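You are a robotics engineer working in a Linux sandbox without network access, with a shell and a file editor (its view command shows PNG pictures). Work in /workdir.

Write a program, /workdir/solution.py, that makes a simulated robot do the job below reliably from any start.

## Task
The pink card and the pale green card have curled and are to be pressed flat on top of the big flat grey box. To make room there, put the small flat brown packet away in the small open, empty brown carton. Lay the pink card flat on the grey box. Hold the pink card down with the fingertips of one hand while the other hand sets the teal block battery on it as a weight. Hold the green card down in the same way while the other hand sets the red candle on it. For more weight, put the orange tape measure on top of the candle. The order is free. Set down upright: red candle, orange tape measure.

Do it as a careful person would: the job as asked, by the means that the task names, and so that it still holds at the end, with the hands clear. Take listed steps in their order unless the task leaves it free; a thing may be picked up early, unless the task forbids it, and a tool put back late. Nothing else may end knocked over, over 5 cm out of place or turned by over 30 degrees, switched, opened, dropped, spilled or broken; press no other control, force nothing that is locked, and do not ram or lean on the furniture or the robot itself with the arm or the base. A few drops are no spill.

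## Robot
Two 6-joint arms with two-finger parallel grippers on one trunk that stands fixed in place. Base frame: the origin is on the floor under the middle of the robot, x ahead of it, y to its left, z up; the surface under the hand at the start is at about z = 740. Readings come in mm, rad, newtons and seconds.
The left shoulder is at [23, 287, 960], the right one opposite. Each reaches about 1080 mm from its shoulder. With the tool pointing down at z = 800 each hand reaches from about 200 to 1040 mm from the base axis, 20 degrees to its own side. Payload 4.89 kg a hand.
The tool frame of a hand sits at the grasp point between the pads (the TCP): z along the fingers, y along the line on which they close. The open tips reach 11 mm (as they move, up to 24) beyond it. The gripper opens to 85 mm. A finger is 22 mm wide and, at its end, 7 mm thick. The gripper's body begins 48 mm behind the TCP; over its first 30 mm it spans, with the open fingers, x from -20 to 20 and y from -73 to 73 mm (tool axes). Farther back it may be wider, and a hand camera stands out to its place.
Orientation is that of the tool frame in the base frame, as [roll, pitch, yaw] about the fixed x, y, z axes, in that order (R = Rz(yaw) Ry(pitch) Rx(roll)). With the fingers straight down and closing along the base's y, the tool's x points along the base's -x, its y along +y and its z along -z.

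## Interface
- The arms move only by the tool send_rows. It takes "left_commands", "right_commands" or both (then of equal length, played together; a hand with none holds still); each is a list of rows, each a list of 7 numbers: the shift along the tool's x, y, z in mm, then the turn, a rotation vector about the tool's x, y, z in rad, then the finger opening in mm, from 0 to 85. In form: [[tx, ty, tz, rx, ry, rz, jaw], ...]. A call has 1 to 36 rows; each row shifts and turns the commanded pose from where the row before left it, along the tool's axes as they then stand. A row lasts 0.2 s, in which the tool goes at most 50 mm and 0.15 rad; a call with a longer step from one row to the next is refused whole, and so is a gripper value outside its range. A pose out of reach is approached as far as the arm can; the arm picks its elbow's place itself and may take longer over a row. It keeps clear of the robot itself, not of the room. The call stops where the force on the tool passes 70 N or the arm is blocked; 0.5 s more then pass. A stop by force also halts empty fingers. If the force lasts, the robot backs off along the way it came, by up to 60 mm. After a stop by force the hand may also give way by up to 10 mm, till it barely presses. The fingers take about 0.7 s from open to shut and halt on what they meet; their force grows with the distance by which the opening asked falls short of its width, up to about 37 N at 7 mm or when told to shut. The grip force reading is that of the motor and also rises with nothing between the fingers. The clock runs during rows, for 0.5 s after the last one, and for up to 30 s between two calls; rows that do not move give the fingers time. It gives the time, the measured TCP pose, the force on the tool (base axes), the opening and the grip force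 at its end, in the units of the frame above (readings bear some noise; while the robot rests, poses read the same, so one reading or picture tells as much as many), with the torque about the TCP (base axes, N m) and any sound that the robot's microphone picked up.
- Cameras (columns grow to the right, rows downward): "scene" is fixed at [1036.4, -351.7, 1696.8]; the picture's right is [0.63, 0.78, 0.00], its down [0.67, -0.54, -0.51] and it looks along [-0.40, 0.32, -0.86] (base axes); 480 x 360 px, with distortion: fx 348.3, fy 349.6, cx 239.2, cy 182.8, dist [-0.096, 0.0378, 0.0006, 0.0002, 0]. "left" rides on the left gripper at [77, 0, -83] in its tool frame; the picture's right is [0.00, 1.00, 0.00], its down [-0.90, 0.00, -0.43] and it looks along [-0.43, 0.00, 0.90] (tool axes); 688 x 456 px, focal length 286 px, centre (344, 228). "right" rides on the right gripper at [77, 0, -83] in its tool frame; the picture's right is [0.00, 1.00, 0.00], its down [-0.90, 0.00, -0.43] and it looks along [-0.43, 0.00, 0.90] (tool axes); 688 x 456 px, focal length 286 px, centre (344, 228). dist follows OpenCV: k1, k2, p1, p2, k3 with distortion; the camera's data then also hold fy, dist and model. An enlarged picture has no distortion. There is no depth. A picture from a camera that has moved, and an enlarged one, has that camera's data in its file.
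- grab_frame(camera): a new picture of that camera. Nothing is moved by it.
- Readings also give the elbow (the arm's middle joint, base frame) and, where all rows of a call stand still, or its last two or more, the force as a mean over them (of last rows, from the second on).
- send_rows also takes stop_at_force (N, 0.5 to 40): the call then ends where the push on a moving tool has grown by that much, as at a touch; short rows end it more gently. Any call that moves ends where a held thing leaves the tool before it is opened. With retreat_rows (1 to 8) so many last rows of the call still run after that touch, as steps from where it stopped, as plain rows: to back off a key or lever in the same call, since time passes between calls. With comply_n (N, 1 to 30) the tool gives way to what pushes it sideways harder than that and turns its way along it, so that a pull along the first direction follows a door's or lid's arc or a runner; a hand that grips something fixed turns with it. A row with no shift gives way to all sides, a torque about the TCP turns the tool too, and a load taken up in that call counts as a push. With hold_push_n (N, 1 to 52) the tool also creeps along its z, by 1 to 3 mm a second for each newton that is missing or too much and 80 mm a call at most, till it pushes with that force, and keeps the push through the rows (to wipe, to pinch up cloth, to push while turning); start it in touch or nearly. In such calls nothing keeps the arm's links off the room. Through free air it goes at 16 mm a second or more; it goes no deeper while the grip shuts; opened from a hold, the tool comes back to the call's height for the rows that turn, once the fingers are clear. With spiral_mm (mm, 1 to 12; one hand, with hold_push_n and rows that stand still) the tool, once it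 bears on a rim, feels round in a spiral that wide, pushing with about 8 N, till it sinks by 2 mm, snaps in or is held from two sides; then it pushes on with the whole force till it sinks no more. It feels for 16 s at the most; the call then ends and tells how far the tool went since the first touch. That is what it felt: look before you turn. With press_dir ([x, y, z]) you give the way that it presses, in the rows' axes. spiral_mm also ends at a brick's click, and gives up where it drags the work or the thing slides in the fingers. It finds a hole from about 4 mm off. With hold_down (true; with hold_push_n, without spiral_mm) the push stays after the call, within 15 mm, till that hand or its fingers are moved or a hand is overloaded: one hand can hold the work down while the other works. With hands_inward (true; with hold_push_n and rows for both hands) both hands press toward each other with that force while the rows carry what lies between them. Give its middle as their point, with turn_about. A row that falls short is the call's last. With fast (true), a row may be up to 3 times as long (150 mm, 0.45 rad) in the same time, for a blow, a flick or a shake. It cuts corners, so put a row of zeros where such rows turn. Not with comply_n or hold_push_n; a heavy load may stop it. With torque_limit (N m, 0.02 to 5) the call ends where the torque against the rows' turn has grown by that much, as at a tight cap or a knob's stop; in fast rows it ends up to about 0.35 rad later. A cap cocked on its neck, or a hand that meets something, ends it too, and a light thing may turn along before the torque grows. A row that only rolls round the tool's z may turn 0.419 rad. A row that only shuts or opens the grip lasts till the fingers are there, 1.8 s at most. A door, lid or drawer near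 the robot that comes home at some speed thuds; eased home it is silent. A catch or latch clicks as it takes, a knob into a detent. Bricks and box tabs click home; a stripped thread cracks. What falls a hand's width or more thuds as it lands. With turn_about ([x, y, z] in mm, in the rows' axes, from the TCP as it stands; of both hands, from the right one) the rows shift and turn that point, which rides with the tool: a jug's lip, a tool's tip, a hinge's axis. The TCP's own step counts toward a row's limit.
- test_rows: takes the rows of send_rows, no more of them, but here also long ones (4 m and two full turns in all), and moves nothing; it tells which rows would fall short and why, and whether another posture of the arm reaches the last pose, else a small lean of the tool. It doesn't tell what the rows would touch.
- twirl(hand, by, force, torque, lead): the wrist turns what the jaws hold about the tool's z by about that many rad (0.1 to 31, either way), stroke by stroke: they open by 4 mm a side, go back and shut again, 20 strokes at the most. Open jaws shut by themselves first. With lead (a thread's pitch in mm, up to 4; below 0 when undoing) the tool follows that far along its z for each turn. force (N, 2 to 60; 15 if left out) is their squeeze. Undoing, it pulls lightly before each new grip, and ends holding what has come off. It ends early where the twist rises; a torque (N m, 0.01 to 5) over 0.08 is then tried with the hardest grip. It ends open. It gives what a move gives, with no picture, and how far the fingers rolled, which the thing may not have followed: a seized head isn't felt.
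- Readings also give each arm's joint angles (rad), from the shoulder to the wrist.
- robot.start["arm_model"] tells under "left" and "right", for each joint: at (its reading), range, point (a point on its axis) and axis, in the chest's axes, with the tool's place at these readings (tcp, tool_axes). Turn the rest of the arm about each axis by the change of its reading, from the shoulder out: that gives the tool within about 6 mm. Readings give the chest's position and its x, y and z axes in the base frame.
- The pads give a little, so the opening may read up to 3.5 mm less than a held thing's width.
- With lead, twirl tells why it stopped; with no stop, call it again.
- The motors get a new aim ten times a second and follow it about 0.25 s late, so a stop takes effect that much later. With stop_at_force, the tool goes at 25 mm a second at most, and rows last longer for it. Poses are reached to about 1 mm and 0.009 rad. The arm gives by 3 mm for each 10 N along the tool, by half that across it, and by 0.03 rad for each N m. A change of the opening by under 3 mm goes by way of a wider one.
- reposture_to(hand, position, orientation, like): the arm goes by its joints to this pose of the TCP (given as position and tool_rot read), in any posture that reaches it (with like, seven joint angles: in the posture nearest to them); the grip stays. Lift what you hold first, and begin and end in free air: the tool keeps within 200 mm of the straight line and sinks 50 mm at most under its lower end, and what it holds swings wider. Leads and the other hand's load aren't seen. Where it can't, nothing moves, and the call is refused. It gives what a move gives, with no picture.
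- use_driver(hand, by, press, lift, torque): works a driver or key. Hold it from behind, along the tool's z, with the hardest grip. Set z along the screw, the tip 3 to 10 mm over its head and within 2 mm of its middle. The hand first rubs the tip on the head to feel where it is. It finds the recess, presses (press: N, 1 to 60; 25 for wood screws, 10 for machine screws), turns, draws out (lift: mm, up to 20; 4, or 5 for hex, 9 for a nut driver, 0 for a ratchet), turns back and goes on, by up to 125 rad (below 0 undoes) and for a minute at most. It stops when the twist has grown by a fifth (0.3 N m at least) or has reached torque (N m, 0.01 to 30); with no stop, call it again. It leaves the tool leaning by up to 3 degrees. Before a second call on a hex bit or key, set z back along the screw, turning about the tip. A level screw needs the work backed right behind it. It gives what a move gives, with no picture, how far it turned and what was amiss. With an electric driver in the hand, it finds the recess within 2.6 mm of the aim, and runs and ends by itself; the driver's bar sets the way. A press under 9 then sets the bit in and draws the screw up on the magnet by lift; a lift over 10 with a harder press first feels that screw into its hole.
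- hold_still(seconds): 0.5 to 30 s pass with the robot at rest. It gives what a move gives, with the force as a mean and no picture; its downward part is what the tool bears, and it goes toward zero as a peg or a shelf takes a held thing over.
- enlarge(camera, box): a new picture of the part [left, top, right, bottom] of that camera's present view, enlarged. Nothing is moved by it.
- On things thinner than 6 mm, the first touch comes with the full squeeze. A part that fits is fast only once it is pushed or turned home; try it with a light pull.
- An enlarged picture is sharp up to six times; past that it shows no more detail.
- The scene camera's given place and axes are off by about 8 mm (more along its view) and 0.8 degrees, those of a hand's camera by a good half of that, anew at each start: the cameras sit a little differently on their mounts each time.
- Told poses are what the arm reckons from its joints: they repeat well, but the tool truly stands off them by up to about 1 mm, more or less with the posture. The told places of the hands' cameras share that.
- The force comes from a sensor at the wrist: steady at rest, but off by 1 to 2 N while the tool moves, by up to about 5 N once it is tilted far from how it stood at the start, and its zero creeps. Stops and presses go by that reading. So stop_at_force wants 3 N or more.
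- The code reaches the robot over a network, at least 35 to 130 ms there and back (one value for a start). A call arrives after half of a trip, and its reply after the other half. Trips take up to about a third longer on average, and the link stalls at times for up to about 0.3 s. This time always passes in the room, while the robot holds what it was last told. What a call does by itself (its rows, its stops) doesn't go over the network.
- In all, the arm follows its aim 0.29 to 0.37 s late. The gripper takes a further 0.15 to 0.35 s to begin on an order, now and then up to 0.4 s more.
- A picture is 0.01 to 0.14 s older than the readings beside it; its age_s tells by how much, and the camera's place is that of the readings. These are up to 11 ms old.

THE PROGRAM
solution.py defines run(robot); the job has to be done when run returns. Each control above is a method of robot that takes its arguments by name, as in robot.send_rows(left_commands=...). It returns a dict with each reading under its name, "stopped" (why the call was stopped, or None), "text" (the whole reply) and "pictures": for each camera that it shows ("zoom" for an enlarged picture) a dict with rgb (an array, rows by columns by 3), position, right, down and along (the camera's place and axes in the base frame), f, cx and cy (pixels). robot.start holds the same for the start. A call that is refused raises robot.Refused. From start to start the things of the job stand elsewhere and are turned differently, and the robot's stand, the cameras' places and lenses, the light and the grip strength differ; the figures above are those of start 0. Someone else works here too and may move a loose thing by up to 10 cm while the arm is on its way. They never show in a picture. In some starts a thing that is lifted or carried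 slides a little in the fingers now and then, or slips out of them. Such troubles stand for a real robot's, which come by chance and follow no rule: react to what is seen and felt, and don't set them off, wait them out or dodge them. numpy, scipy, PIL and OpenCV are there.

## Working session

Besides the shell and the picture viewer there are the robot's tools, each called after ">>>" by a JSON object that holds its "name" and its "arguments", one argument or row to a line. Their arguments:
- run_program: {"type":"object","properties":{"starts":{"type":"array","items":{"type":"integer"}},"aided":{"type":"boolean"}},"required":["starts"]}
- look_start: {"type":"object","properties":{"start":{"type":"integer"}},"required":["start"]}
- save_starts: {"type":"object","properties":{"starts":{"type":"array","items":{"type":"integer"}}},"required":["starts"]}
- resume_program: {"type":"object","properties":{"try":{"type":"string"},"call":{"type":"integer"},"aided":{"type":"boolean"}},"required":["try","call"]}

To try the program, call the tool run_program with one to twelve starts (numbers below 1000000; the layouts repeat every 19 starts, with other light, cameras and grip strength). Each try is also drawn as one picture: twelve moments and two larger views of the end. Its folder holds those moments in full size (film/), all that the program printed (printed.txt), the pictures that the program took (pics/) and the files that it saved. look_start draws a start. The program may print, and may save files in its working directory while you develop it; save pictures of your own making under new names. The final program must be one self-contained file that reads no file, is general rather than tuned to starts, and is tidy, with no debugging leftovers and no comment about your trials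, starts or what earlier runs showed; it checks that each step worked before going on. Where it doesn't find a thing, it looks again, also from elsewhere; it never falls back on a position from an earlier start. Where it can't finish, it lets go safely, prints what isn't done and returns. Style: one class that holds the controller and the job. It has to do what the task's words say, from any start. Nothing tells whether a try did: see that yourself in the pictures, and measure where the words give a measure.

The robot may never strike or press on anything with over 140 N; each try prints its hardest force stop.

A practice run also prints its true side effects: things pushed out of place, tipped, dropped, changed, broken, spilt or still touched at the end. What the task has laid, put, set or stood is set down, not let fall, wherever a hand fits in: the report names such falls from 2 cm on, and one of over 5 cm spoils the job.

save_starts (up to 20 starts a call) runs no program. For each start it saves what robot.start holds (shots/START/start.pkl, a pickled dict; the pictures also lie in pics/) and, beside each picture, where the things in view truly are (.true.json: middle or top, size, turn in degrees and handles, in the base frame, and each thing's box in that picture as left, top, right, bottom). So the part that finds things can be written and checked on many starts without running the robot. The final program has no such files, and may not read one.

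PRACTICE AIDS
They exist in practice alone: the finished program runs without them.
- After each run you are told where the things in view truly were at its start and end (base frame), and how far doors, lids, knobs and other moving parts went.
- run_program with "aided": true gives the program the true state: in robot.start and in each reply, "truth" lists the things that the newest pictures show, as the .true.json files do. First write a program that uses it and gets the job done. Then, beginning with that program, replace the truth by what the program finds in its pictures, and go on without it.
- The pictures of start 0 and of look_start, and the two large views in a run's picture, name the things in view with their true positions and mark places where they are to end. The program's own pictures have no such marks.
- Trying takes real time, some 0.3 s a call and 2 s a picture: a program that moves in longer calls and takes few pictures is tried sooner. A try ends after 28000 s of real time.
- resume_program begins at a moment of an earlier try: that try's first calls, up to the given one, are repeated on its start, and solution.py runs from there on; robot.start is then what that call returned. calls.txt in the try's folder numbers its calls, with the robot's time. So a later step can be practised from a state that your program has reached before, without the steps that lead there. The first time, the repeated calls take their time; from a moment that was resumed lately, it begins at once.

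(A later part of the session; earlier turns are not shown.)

```bash
cd /workdir; cut -c1-210 runs/005_start9/log.txt; cat runs/005_start1/log.txt | cut -c1-900
```

```text
   0.0 #0   survey
   1.5 #3    look_round
  20.5 #33  =survey packet<[691.8, 24.5, 839.0] y89 z[0.0, 0.0, 1.0]> pink card<[484.7, -152.1, 856.2] y-0 z[0.07, -0.08, 0.99]> green card<[812.8, -46.1, 830.5] y90 z[0.0, 0.0, 1.0]> battery<[468.7, 309.8, 748
  20.5 #33  stow_packet
  20.5 #33   take packet .
  45.0 #34    =travel right <[690.3, -42.3, 891.7] y89 z[0.01, 0.64, -0.77]> gap 85.0 F[0.5, -1.5, 0.6] q[0.14 0.62 1.62 2.36 0.88 1.76]
  45.0 #36    =track packet True <[692.1, 25.6, 839.0] y90 z[0.0, 0.0, 1.0]> TRUE [693.0, 25.0, 839.0] y-91.0 t0 [0.84,0.95]
  50.3 #39    =set_jaw 45.00 right <[691.8, -11.2, 855.5] y90 z[0.01, 0.64, -0.77]> gap 60.1 F[1.2, -1.0, 0.3]
  52.0 #40   carry right . .
  55.8 #41    =travel right <[604.8, -389.8, 956.0] y0 z[-0.23, -0.01, -0.97]> gap 60.1 F[0.5, 0.3, 0.2] q[-0.17  0.3   1.67  1.75  1.61  2.97]
  55.8 #42    =refit <[608.0, -408.0, 840.0] y90 z[0.0, 0.0, 1.0]>
  55.8 #42    =check_grasp <[613.8, -390.0, 916.7] y-0 z[0.8, 0.0, 0.6]> TRUE [614.0, -390.0, 916.0] y179.0 t53 [0.27]
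  62.2 #45      stop: stopped in row 10 (right hand): the force on the tool changed by as much as was asked; the commanded pose now lies on the row's line, as far along as the tool got | []
  64.8 #45   =touch_down 0.35 right <[600.9, -384.5, 831.0] y0 z[-0.23, -0.0, -0.97]> gap 60.1 F[0.6, 0.3, 1.2]
  66.3 #46   =set_jaw 85.00 right <[600.9, -384.5, 831.0] y0 z[-0.23, -0.0, -0.97]> gap 85.0 F[0.4, 0.2, 1.2]
  68.6 #48  lay_card
  68.6 #48   find pink card
  71.3 #49     =travel right <[460.3, -195.4, 1003.3] y60 z[0.0, -0.0, -1.0]> gap 85.0 F[0.2, 0.0, 0.7] q[ 0.22 -0.07  2.    1.93  1.57  2.32]
  71.3 #49    =watch right
  71.3 #50    =track pink card True <[483.9, -148.6, 858.2] y0 z[0.05, 0.02, 1.0]> TRUE [485.0, -150.0, 852.0] y0.0 t7 [0.99]
  72.3 #51    =travel right <[459.0, -191.6, 974.9] y60 z[-0.0, -0.0, -1.0]> gap 85.0 F[0.1, 0.0, 0.4] q[ 0.23 -0.03  2.04  2.01  1.57  2.32]
  72.3 #51   =watch right
  77.8 #53    =travel right <[480.1, -150.4, 986.3] y-150 z[0.37, 0.21, -0.91]> gap 85.0 F[0.2, -0.8, 0.2] q[ 0.24 -0.1   2.27  2.59  1.45 -0.26]
  77.8 #53   =watch right
  77.8 #54   =track pink card True <[484.7, -150.9, 854.3] y1 z[0.09, -0.03, 1.0]> TRUE [485.0, -150.0, 852.0] y0.0 t7 [0.95,0.97]
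  77.8 #54   take pink card . .
  83.8 #55    =travel right <[423.0, -241.7, 856.9] y171 z[0.16, 0.99, 0.04]> gap 25.5 F[1.2, -1.8, 0.1] q[-0.6   0.53  2.37  1.23  0.44 -1.55]
  88.7 #56     =travel left <[544.9, -116.7, 993.5] y30 z[-0.61, -0.35, -0.7]> gap 85.0 F[0.5, -0.5, -1.3] q[ 0.45  0.76  0.96  1.19  0.95 -2.35]
  88.7 #56    =watch left
  88.7 #57    =track pink card True <[485.2, -148.7, 852.3] y1 z[0.1, 0.02, 0.99]> TRUE [485.0, -150.0, 852.0] y0.0 t7 [0.95,0.93,0.97]
  93.5 #60    =set_jaw -15.00 right <[430.9, -199.9, 859.6] y171 z[0.16, 0.99, -0.02]> gap 2.3 F[1.4, -1.7, -0.2]
  95.2 #63   carry right . .
  95.2 #63     make_way left A
 104.4 #65    =travel right <[713.0, -12.5, 922.3] y-144 z[-0.53, 0.74, -0.41]> gap 2.3 F[1.9, -0.6, 0.9] q[ 0.12  0.99  0.84  1.01  0.64 -0.93]
 110.0 #68   =set_jaw 20.00 right <[714.0, -13.3, 876.7] y-145 z[-0.53, 0.75, -0.4]> gap 20.0 F[1.7, -0.8, 0.8]
 115.7 #71   find pink card
 115.7 #71      make_way right [[ 0.38  0.59  1.22  1.81  1.57 -2.24]]
 123.6 #73     =travel left <[676.8, 32.0, 976.7] y30 z[-0.0, 0.0, -1.0]> gap 85.0 F[0.1, -0.1, 0.6] q[ 0.38  0.59  1.23  1.81  1.57 -2.24]
 123.6 #73    =watch left
 123.6 #74    =track pink card True <[715.8, 58.2, 830.5] y38 z[0.0, 0.0, 1.0]> TRUE [716.0, 56.0, 831.0] y38.0 t0 [0.96]
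 123.6 #74  weight_card battery
 123.6 #74   take battery .
 128.2 #75    =travel left <[468.3, 317.5, 814.2] y89 z[-0.0, -0.14, -0.99]> gap 51.2 F[0.7, 0.6, 0.7] q[-0.16  0.17  2.37  2.51  1.44 -1.75]
 128.2 #77    =track battery True <[468.4, 311.1, 748.5] y-90 z[0.0, 0.0, 1.0]> TRUE [470.0, 310.0, 748.0] y-90.0 t0 [0.96]
 133.5 #80    =set_jaw 11.00 left <[468.7, 313.0, 768.2] y90 z[0.0, -0.13, -0.99]> gap 26.0 F[0.8, 0.8, 1.0]
 135.2 #81   find pink card
 139.3 #82     =travel right <[738.6, 15.2, 976.9] y120 z[0.0, -0.0, -1.0]> gap 85.0 F[0.1, -0.2, 0.1] q[0.41 0.8  0.87 1.67 1.58 1.45]
 139.3 #82    =watch right
 139.3 #83    =track pink card True <[715.2, 57.6, 830.5] y38 z[0.0, 0.0, 1.0]> TRUE [716.0, 56.0, 831.0] y38.0 t0 [0.94]
 143.4 #84   =travel right <[675.4, 26.9, 908.5] y-152 z[0.44, 0.24, -0.86]> gap 0.0 F[-0.1, 0.0, 0.1] q[ 0.44  0.58  1.67  2.78  1.54 -0.04]
 143.4 #86   =track pink card True <[715.5, 56.0, 830.5] y38 z[0.0, 0.0, 1.0]> TRUE [716.0, 56.0, 831.0] y38.0 t0 [0.94]
 147.0 #89       stop: stopped in row 9 (right hand): the force on the tool changed by as much as was asked; the commanded pose now lies on the row's line, as far along as the tool got | []
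 149.3 #89    =touch_down 1.02 right <[676.4, 25.8, 858.6] y-152 z[0.44, 0.23, -0.87]> gap 0.0 F[-0.6, -0.4, 0.9]
 151.2 #90   =hold_down right <[676.4, 25.8, 858.1] y-152 z[0.44, 0.24, -0.87]> gap 0.0 F[-0.7, -1.0, 6.1]
 151.2 #90   carry left . . A
 155.8 #91    =travel left <[726.8, 64.0, 905.0] y38 z[-0.1, -0.08, -0.99]> gap 26.0 F[0.2, 0.4, 0.4] q[ 0.28  0.73  1.16  1.82  1.46 -2.2 ]
 155.8 #93    =check_grasp <[725.0, 63.1, 885.3] y-142 z[0.0, -0.0, 1.0]> TRUE [725.0, 62.0, 885.0] y-142.0 t0 []
 158.9 #96      stop: stopped in row 11 (left hand): the force on the tool changed by as much as was asked; the commanded pose now lies on the row's line, as far along as the tool got | []
 161.8 #96   =touch_down 0.80 left <[726.0, 65.1, 860.0] y38 z[-0.1, -0.09, -0.99]> gap 26.0 F[0.6, -0.2, 0.5]
 163.3 #97   =set_jaw 51.00 left <[725.9, 65.1, 860.2] y38 z[-0.1, -0.09, -0.99]> gap 50.7 F[0.4, -0.1, 0.5]
 166.1 #101  =track battery True <[723.5, 65.3, 839.3] y-142 z[-0.0, 0.0, 1.0]> TRUE [724.0, 63.0, 841.0] y-142.0 t0 [0.82]
 166.1 #101 weight_card candle
 166.1 #101  take candle .
 166.1 #101    make_way right A
 175.6 #103   =travel left <[548.0, 35.4, 860.0] y150 z[-0.22, 0.13, -0.97]> gap 85.0 F[-0.1, -1.0, -1.1] q[ 0.46  0.58  1.51  1.83  1.59 -0.06]
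 175.6 #105   =track candle True <[528.1, 45.4, 775.0] y0 z[0.0, 0.0, 1.0]> TRUE [530.0, 45.0, 775.0] y2.0 t0 [0.93]
 182.0 #108   =set_jaw 45.00 left <[529.2, 46.0, 784.9] y150 z[-0.23, 0.13, -0.96]> gap 59.5 F[0.4, -1.2, 0.2]
 183.7 #109  find green card
 187.5 #110    =travel right <[786.0, -88.9, 975.7] y60 z[-0.0, -0.01, -1.0]> gap 85.0 F[0.2, 0.6, -0.1] q[0.26 0.78 0.91 1.68 1.58 2.35]
 187.5 #110   =watch right
 187.5 #111   =track green card True <[813.9, -45.0, 830.5] y90 z[0.0, 0.0, 1.0]> TRUE [814.0, -46.0, 830.0] y-91.0 t90 [0.96]
 194.5 #112  =travel right <[812.7, -99.6, 907.5] y-101 z[0.12, 0.63, -0.77]> gap 0.0 F[0.2, -0.7, -0.5] q[ 0.04  0.76  1.33  2.28  0.9  -1.27]
 194.5 #114  =track green card True <[814.9, -46.1, 830.5] y89 z[0.0, 0.0, 1.0]> TRUE [814.0, -46.0, 830.0] y-91.0 t90 [0.97]
 198.1 #117      stop: stopped in row 10 (right hand): the force on the tool changed by as much as was asked; the commanded pose now lies on the row's line, as far along as the tool got | []
 200.6 #117   =touch_down -0.32 right <[813.5, -100.5, 856.4] y-101 z[0.12, 0.63, -0.77]> gap 0.0 F[0.4, -0.9, 0.8]
 202.5 #118  =hold_down right <[813.5, -101.0, 855.7] y-101 z[0.12, 0.64, -0.76]> gap 0.0 F[-0.3, -1.2, 6.4]
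 202.5 #118  carry left . . A
 207.9 #119   =travel left <[813.8, -34.0, 920.3] y-76 z[0.07, -0.26, -0.96]> gap 59.5 F[1.0, 0.5, -2.3] q[0.33 0.93 0.83 1.91 1.34 2.16]
 207.9 #121   =check_grasp <[814.5, -32.6, 908.2] y134 z[0.01, -0.04, 1.0]> TRUE [814.0, -33.0, 911.0] y136.0 t0 [0.99]
 211.2 #124     stop: stopped in row 12 (left hand): the force on the tool changed by as much as was asked; the commanded pose now lies on the row's line, as far along as the tool got | []
 214.2 #124  =touch_down -1.50 left <[814.0, -35.1, 876.6] y-76 z[0.08, -0.3, -0.95]> gap 59.5 F[1.0, 0.5, 0.2]
 215.7 #125  =set_jaw 84.50 left <[813.9, -35.1, 876.8] y-76 z[0.08, -0.3, -0.95]> gap 84.8 F[0.5, 0.7, -0.1]
 219.1 #129  =track candle True <[815.0, -35.3, 865.8] y134 z[-0.0, 0.0, 1.0]> TRUE [814.0, -36.0, 866.0] y136.0 t0 [0.93]
 219.1 #129 top_candle
 219.1 #129  take tape measure .
 222.9 #130   =travel right <[824.9, -299.9, 864.8] y177 z[-0.0, -0.0, -1.0]> gap 61.1 F[0.1, 0.1, 0.3] q[-0.02  0.79  1.18  1.97  1.57  0.04]
 222.9 #132   =track tape measure True <[823.5, -298.0, 774.0] y-13 z[0.0, 0.0, 1.0]> TRUE [822.0, -297.0, 774.0] y72.0 t0 [0.86]
 229.7 #135   =set_jaw 21.00 right <[823.2, -297.4, 789.5] y167 z[-0.0, 0.0, -1.0]> gap 35.9 F[0.0, -0.6, 0.7]
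 231.4 #136  carry right . .
 231.4 #136    make_way left A
 238.6 #138   =travel right <[814.4, -35.4, 995.6] y180 z[-0.0, 0.01, -1.0]> gap 35.9 F[-0.4, 0.2, -1.5] q[0.31 0.95 0.55 1.5  1.57 0.32]
 241.8 #139    =travel left <[704.2, 155.7, 1065.3] y-60 z[0.35, -0.61, -0.71]> gap 84.8 F[1.0, 1.4, 0.8] q[-0.03  0.27  1.76  2.47  0.9   2.21]
 241.8 #139   =watch left
 241.8 #141   =check_grasp <[815.1, -36.4, 980.0] y-0 z[0.06, -0.0, 1.0]> TRUE [813.0, -36.0, 980.0] y90.0 t0 [0.97]
 241.8 #141   =track candle True <[814.1, -36.4, 865.8] y134 z[-0.0, 0.0, 1.0]> TRUE [814.0, -36.0, 866.0] y136.0 t0 [0.92,0.74]
 245.0 #144     stop: stopped in row 11 (right hand): the force on the tool changed by as much as was asked; the commanded pose now lies on the row's line, as far along as the tool got | []
 247.8 #144  =touch_down 1.67 right <[812.6, -35.8, 952.2] y180 z[0.07, 0.0, -1.0]> gap 35.9 F[0.4, 0.0, -1.0]
 249.1 #145  =set_jaw 60.90 right <[812.6, -35.7, 952.2] y180 z[0.07, 0.0, -1.0]> gap 61.1 F[0.4, -0.3, 0.2]
 251.2 #148  =track tape measure True <[814.6, -36.2, 934.8] y-0 z[-0.0, 0.0, 1.0]> TRUE [815.0, -36.0, 935.0] y89.0 t0 [0.88,0.91]
 251.2 #148 end cpu 27.228033642
   0.0 #0   survey
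   1.9 #3    look_round
  24.2 #33  =survey packet<[622.3, -88.9, 839.0] y3 z[0.0, 0.0, 1.0]> pink card<[385.0, -149.7, 855.6] y0 z[0.09, -0.02, 1.0]> green card<[686.3, 35.0, 830.5] y3 z[0.0, 0.0, 1.0]> battery<[371.0, 322.1, 748.5] y4 z[0.0, 0.0, 1.0]> candle<[400.5, 19.5, 775.0] y0 z[0.0, 0.0, 1.0]> tape measure<[643.1, -327.2, 774.0] y47 z[0.0, 0.0, 1.0]> box<[619.6, -30.5, 830.0] y93 z[0.0, 0.0, 1.0]> carton<[506.0, -412.0, 840.0] y90 z[0.0, 0.0, 1.0]>
  24.2 #33  stow_packet
  24.2 #33   take packet .
  24.2 #33    !! take RuntimeError('there is no clear way to move the packet') 
  24.2 #33  stow_packet
  24.2 #33   take packet .
  24.2 #33    !! take RuntimeError('there is no clear way to move the packet') 
  24.2 #33  end cpu 20.834252876
```

View /workdir/runs/005_start9/film.png

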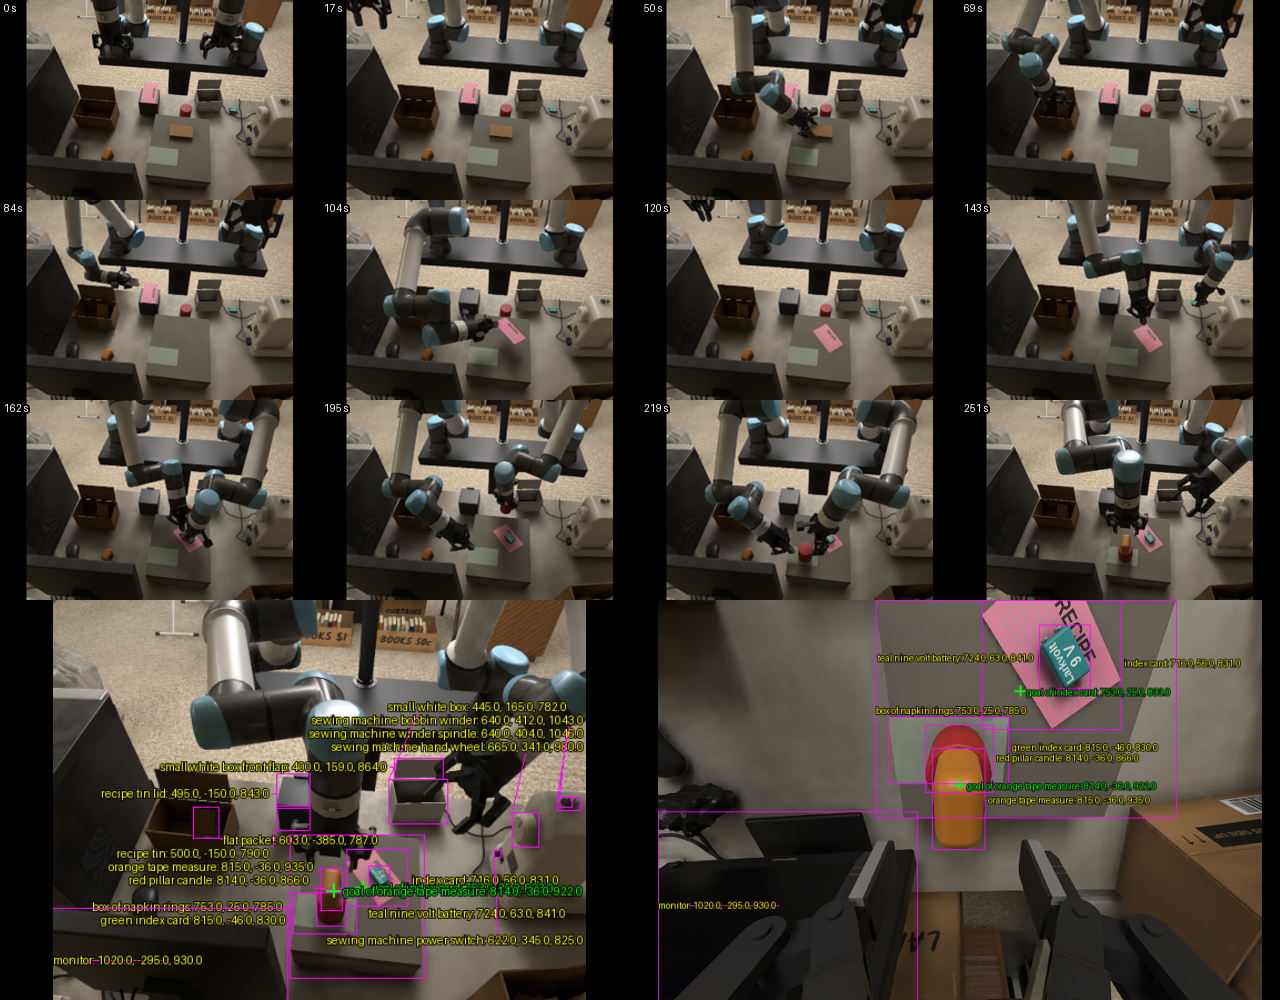

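```bash
cd /workdir && cut -c1-200 runs/005_start0/log.txt | sed 's/the force on the tool changed.*got//'
```

```text
   0.0 #0   survey
   1.9 #3    look_round
  21.3 #33  =survey packet<[776.8, 34.3, 839.0] y-4 z[0.0, 0.0, 1.0]> pink card<[484.8, -150.1, 854.7] y0 z[0.06, -0.05, 1.0]> green card<[700.0, -83.7, 830.5] y-3 z[0.0, 0.0, 1.0]> battery<[448.7, 31
  21.3 #33  stow_packet
  21.3 #33   take packet .
  46.5 #34    =travel right <[715.2, 37.8, 896.2] y-3 z[0.5, -0.03, -0.87]> gap 85.0 F[0.5, -0.2, 0.5] q[ 0.53  0.72  1.44  2.6   1.85 -2.62]
  46.5 #36    =track packet True <[787.2, 39.5, 839.0] y-4 z[0.0, 0.0, 1.0]> TRUE [798.0, 45.0, 839.0] y176.0 t0 [0.73,0.95]
  51.9 #39    =set_jaw 45.00 right <[753.4, 42.1, 854.7] y-4 z[0.5, -0.04, -0.87]> gap 45.2 F[0.3, -0.1, -0.1]
  53.4 #40    =set_jaw 85.00 right <[753.4, 42.1, 854.7] y-4 z[0.5, -0.04, -0.87]> gap 85.0 F[0.5, -0.2, 0.0]
  54.5 #41    !! take RuntimeError('the packet was not gripped (the fingers closed on something else)') 
  54.5 #41  stow_packet
  54.5 #41   take packet .
  55.6 #42    =travel right <[728.9, 44.1, 896.4] y-4 z[0.49, -0.04, -0.87]> gap 85.0 F[0.6, -0.7, 0.0] q[ 0.53  0.75  1.38  2.57  1.85 -2.61]
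  55.6 #44    =track packet True <[856.0, 77.6, 839.0] y-2 z[0.0, 0.0, 1.0]> TRUE [854.0, 77.0, 839.0] y178.0 t0 [0.97,0.81]
  57.0 #45    =travel right <[796.7, 79.4, 896.4] y-1 z[0.5, -0.02, -0.87]> gap 85.0 F[0.7, -0.2, 0.0] q[ 0.52  0.91  1.08  2.44  1.83 -2.67]
  57.0 #47    =track packet True <[853.0, 76.9, 839.0] y-4 z[0.0, 0.0, 1.0]> TRUE [854.0, 77.0, 839.0] y178.0 t0 [0.94]
  62.2 #50    =set_jaw 45.00 right <[818.0, 79.2, 854.5] y-4 z[0.5, -0.04, -0.87]> gap 60.8 F[-0.3, -0.1, 1.7]
  63.9 #51   carry right . .
  67.9 #52    =travel right <[608.3, -418.9, 961.0] y-12 z[-0.47, -0.37, -0.8]> gap 60.8 F[-0.5, 0.7, -1.5] q[-0.07  0.48  1.43  1.41  1.98 -3.  ]
  67.9 #53    =refit <[610.0, -414.0, 840.0] y90 z[0.0, 0.0, 1.0]>
  67.9 #53    =check_grasp <[613.6, -434.3, 926.3] y-33 z[0.85, 0.22, 0.48]> TRUE [615.0, -434.0, 925.0] y149.0 t61 []
  74.5 #56      stop: stopped in row 11 (right hand):  | []
  77.2 #56   =touch_down 1.06 right <[606.9, -422.7, 837.0] y-12 z[-0.47, -0.37, -0.8]> gap 60.8 F[-1.2, 0.0, -0.1]
  78.7 #57   =set_jaw 85.00 right <[606.9, -422.7, 837.2] y-12 z[-0.46, -0.36, -0.81]> gap 85.0 F[-0.9, 0.5, -0.7]
  81.0 #59  lay_card
  81.0 #59   find pink card
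  83.7 #60     =travel right <[441.0, -125.0, 1001.9] y-30 z[0.0, 0.0, -1.0]> gap 85.0 F[0.4, 0.1, 0.3] q[ 0.38 -0.01  1.95  1.94  1.57 -2.24]
  83.7 #60    =watch right
  83.7 #61    =track pink card True <[484.4, -149.4, 858.7] y-0 z[0.04, -0.02, 1.0]> TRUE [485.0, -150.0, 852.0] y0.0 t7 [0.98]
  84.7 #62    =travel right <[441.6, -124.8, 975.4] y-30 z[-0.0, -0.0, -1.0]> gap 85.0 F[0.1, 0.3, 0.3] q[ 0.38  0.02  1.99  2.    1.57 -2.24]
  84.7 #62   =watch right
  91.0 #64    =travel right <[480.9, -147.4, 986.0] y150 z[0.37, -0.21, -0.9]> gap 85.0 F[0.0, -0.3, 0.0] q[0.48 0.03 2.09 2.37 1.94 0.95]
  91.0 #64   =watch right
  91.0 #65   =track pink card True <[484.7, -149.4, 856.3] y0 z[0.07, 0.02, 1.0]> TRUE [485.0, -150.0, 852.0] y0.0 t7 [0.97,0.97]
  91.0 #65   take pink card . .
  98.1 #66    =travel right <[421.6, -239.2, 862.6] y170 z[0.17, 0.99, -0.01]> gap 24.3 F[-1.9, -3.5, -2.3] q[-0.6   0.46  2.4   1.31  0.43 -1.48]
 102.9 #67     =travel left <[543.7, -115.4, 995.2] y30 z[-0.61, -0.35, -0.71]> gap 85.0 F[0.8, -1.1, -0.1] q[ 0.45  0.75  0.96  1.2   0.95 -2.34]
 102.9 #67    =watch left
 102.9 #68    =track pink card True <[485.5, -149.5, 852.4] y1 z[0.1, 0.01, 1.0]> TRUE [485.0, -150.0, 852.0] y0.0 t7 [0.95,0.96,0.97]
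 107.7 #71    =set_jaw -15.00 right <[430.0, -201.0, 859.9] y171 z[0.16, 0.99, -0.01]> gap 2.3 F[-2.0, -4.1, -2.5]
 109.4 #74   carry right . .
 109.4 #74     make_way left A
 118.0 #76    =travel right <[729.4, -17.6, 922.6] y-178 z[-0.04, 0.91, -0.41]> gap 2.3 F[-1.8, -2.6, -1.3] q[0.07 0.75 1.52 2.33 0.42 0.07]
 123.3 #79   =set_jaw 20.00 right <[729.2, -18.4, 878.3] y-178 z[-0.04, 0.91, -0.4]> gap 20.1 F[-1.5, -2.4, -1.4]
 129.0 #82   find pink card
 129.0 #82      make_way right [[ 0.37  0.74  0.98  1.71  1.57 -2.24]]
 137.1 #84     =travel left <[729.0, 11.1, 977.1] y30 z[0.0, 0.0, -1.0]> gap 85.0 F[0.4, -0.3, 0.1] q[ 0.38  0.73  0.98  1.72  1.57 -2.24]
 137.1 #84    =watch left
 137.1 #85    =track pink card True <[769.7, 42.8, 830.5] y4 z[0.0, 0.0, 1.0]> TRUE [770.0, 41.0, 831.0] y4.0 t0 [0.96]
 137.1 #85  weight_card battery
 137.1 #85   take battery .
 141.6 #86    =travel left <[455.0, 320.4, 815.5] y37 z[-0.11, -0.08, -0.99]> gap 51.3 F[0.1, -0.3, -0.1] q[-0.13  0.17  2.32  2.37  1.5  -2.62]
 141.6 #88    =track battery True <[451.3, 316.3, 748.5] y35 z[0.0, 0.0, 1.0]> TRUE [450.0, 314.0, 748.0] y35.0 t0 [0.88]
 146.9 #91    =set_jaw 11.00 left <[452.9, 317.1, 767.1] y35 z[-0.1, -0.08, -0.99]> gap 25.8 F[-0.2, -0.2, 0.3]
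 148.6 #92   find pink card
 152.9 #93     =travel right <[769.7, -7.5, 976.5] y90 z[-0.0, -0.0, -1.0]> gap 85.0 F[-0.2, -0.2, 0.2] q[0.36 0.85 0.78 1.62 1.57 1.93]
 152.9 #93    =watch right
 152.9 #94    =track pink card True <[770.0, 42.6, 830.5] y5 z[0.0, 0.0, 1.0]> TRUE [770.0, 41.0, 831.0] y4.0 t0 [0.94]
 157.7 #95   =travel right <[720.4, 37.7, 907.6] y-146 z[0.41, 0.28, -0.87]> gap 0.0 F[0.7, -0.3, 0.2] q[ 0.41  0.67  1.52  2.7   1.48 -0.16]
 157.7 #97   =track pink card True <[770.7, 39.7, 830.5] y4 z[0.0, 0.0, 1.0]> TRUE [770.0, 41.0, 831.0] y4.0 t0 [0.95]
 161.2 #100      stop: stopped in row 9 (right hand):  | []
 163.5 #100   =touch_down 0.92 right <[720.9, 35.1, 858.5] y-146 z[0.42, 0.28, -0.87]> gap 0.0 F[0.5, -0.5, 1.3]
 165.4 #101  =hold_down right <[721.2, 35.2, 857.6] y-146 z[0.42, 0.28, -0.86]> gap 0.0 F[-0.2, -0.9, 7.1]
 165.4 #101  carry left . . A
 171.1 #102   =travel left <[784.8, 40.2, 903.2] y4 z[-0.13, -0.02, -0.99]> gap 25.8 F[-0.4, 0.3, -0.3] q[ 0.3   0.95  0.76  1.59  1.52 -2.77]
 171.1 #104   =check_grasp <[773.8, 39.5, 863.1] y4 z[-0.61, -0.05, 0.79]> TRUE [781.0, 40.0, 884.0] y4.0 t0 [0.91]
 175.6 #105   =travel left <[796.4, 70.0, 909.6] y63 z[-0.31, -0.64, -0.7]> gap 25.8 F[1.6, -0.7, -0.5] q[ 0.07  0.96  0.84  1.44  0.85 -2.09]
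 175.6 #107   =check_grasp <[786.1, 49.9, 895.0] y63 z[0.29, 0.57, 0.77]> TRUE [790.0, 57.0, 897.0] y64.0 t38 [0.96]
 179.4 #108   =travel left <[791.1, 42.3, 909.9] y19 z[-0.09, -0.04, -1.0]> gap 25.8 F[0.1, -0.1, 0.0] q[ 0.29  0.93  0.79  1.64  1.51 -2.51]
 179.4 #110   =check_grasp <[796.8, 44.7, 904.1] y19 z[-0.38, -0.14, 0.91]> TRUE [788.0, 42.0, 891.0] y19.0 t2 [0.93]
 179.4 #110   !! carry RuntimeError('the left hand has no clear way to do its part') 
 180.8 #111 weight_card battery
 180.8 #111  take battery .
 180.8 #111  find pink card
 180.8 #111     make_way left [[ 0.4   0.65  1.28  2.36  1.52 -0.11]]
 186.6 #113    =travel right <[756.0, 30.7, 985.6] y-150 z[0.37, 0.21, -0.91]> gap 85.0 F[0.6, -0.4, 0.2] q[ 0.4   0.65  1.28  2.36  1.51 -0.11]
 186.6 #113   =watch right
 186.6 #114   =track pink card True <[770.7, 40.0, 830.5] y4 z[0.0, 0.0, 1.0]> TRUE [770.0, 41.0, 831.0] y4.0 t0 [0.95]
 186.6 #114  !! weight_card RuntimeError('the right hand has no clear way to do its part') 
 186.6 #114 end cpu 25.765164863
```

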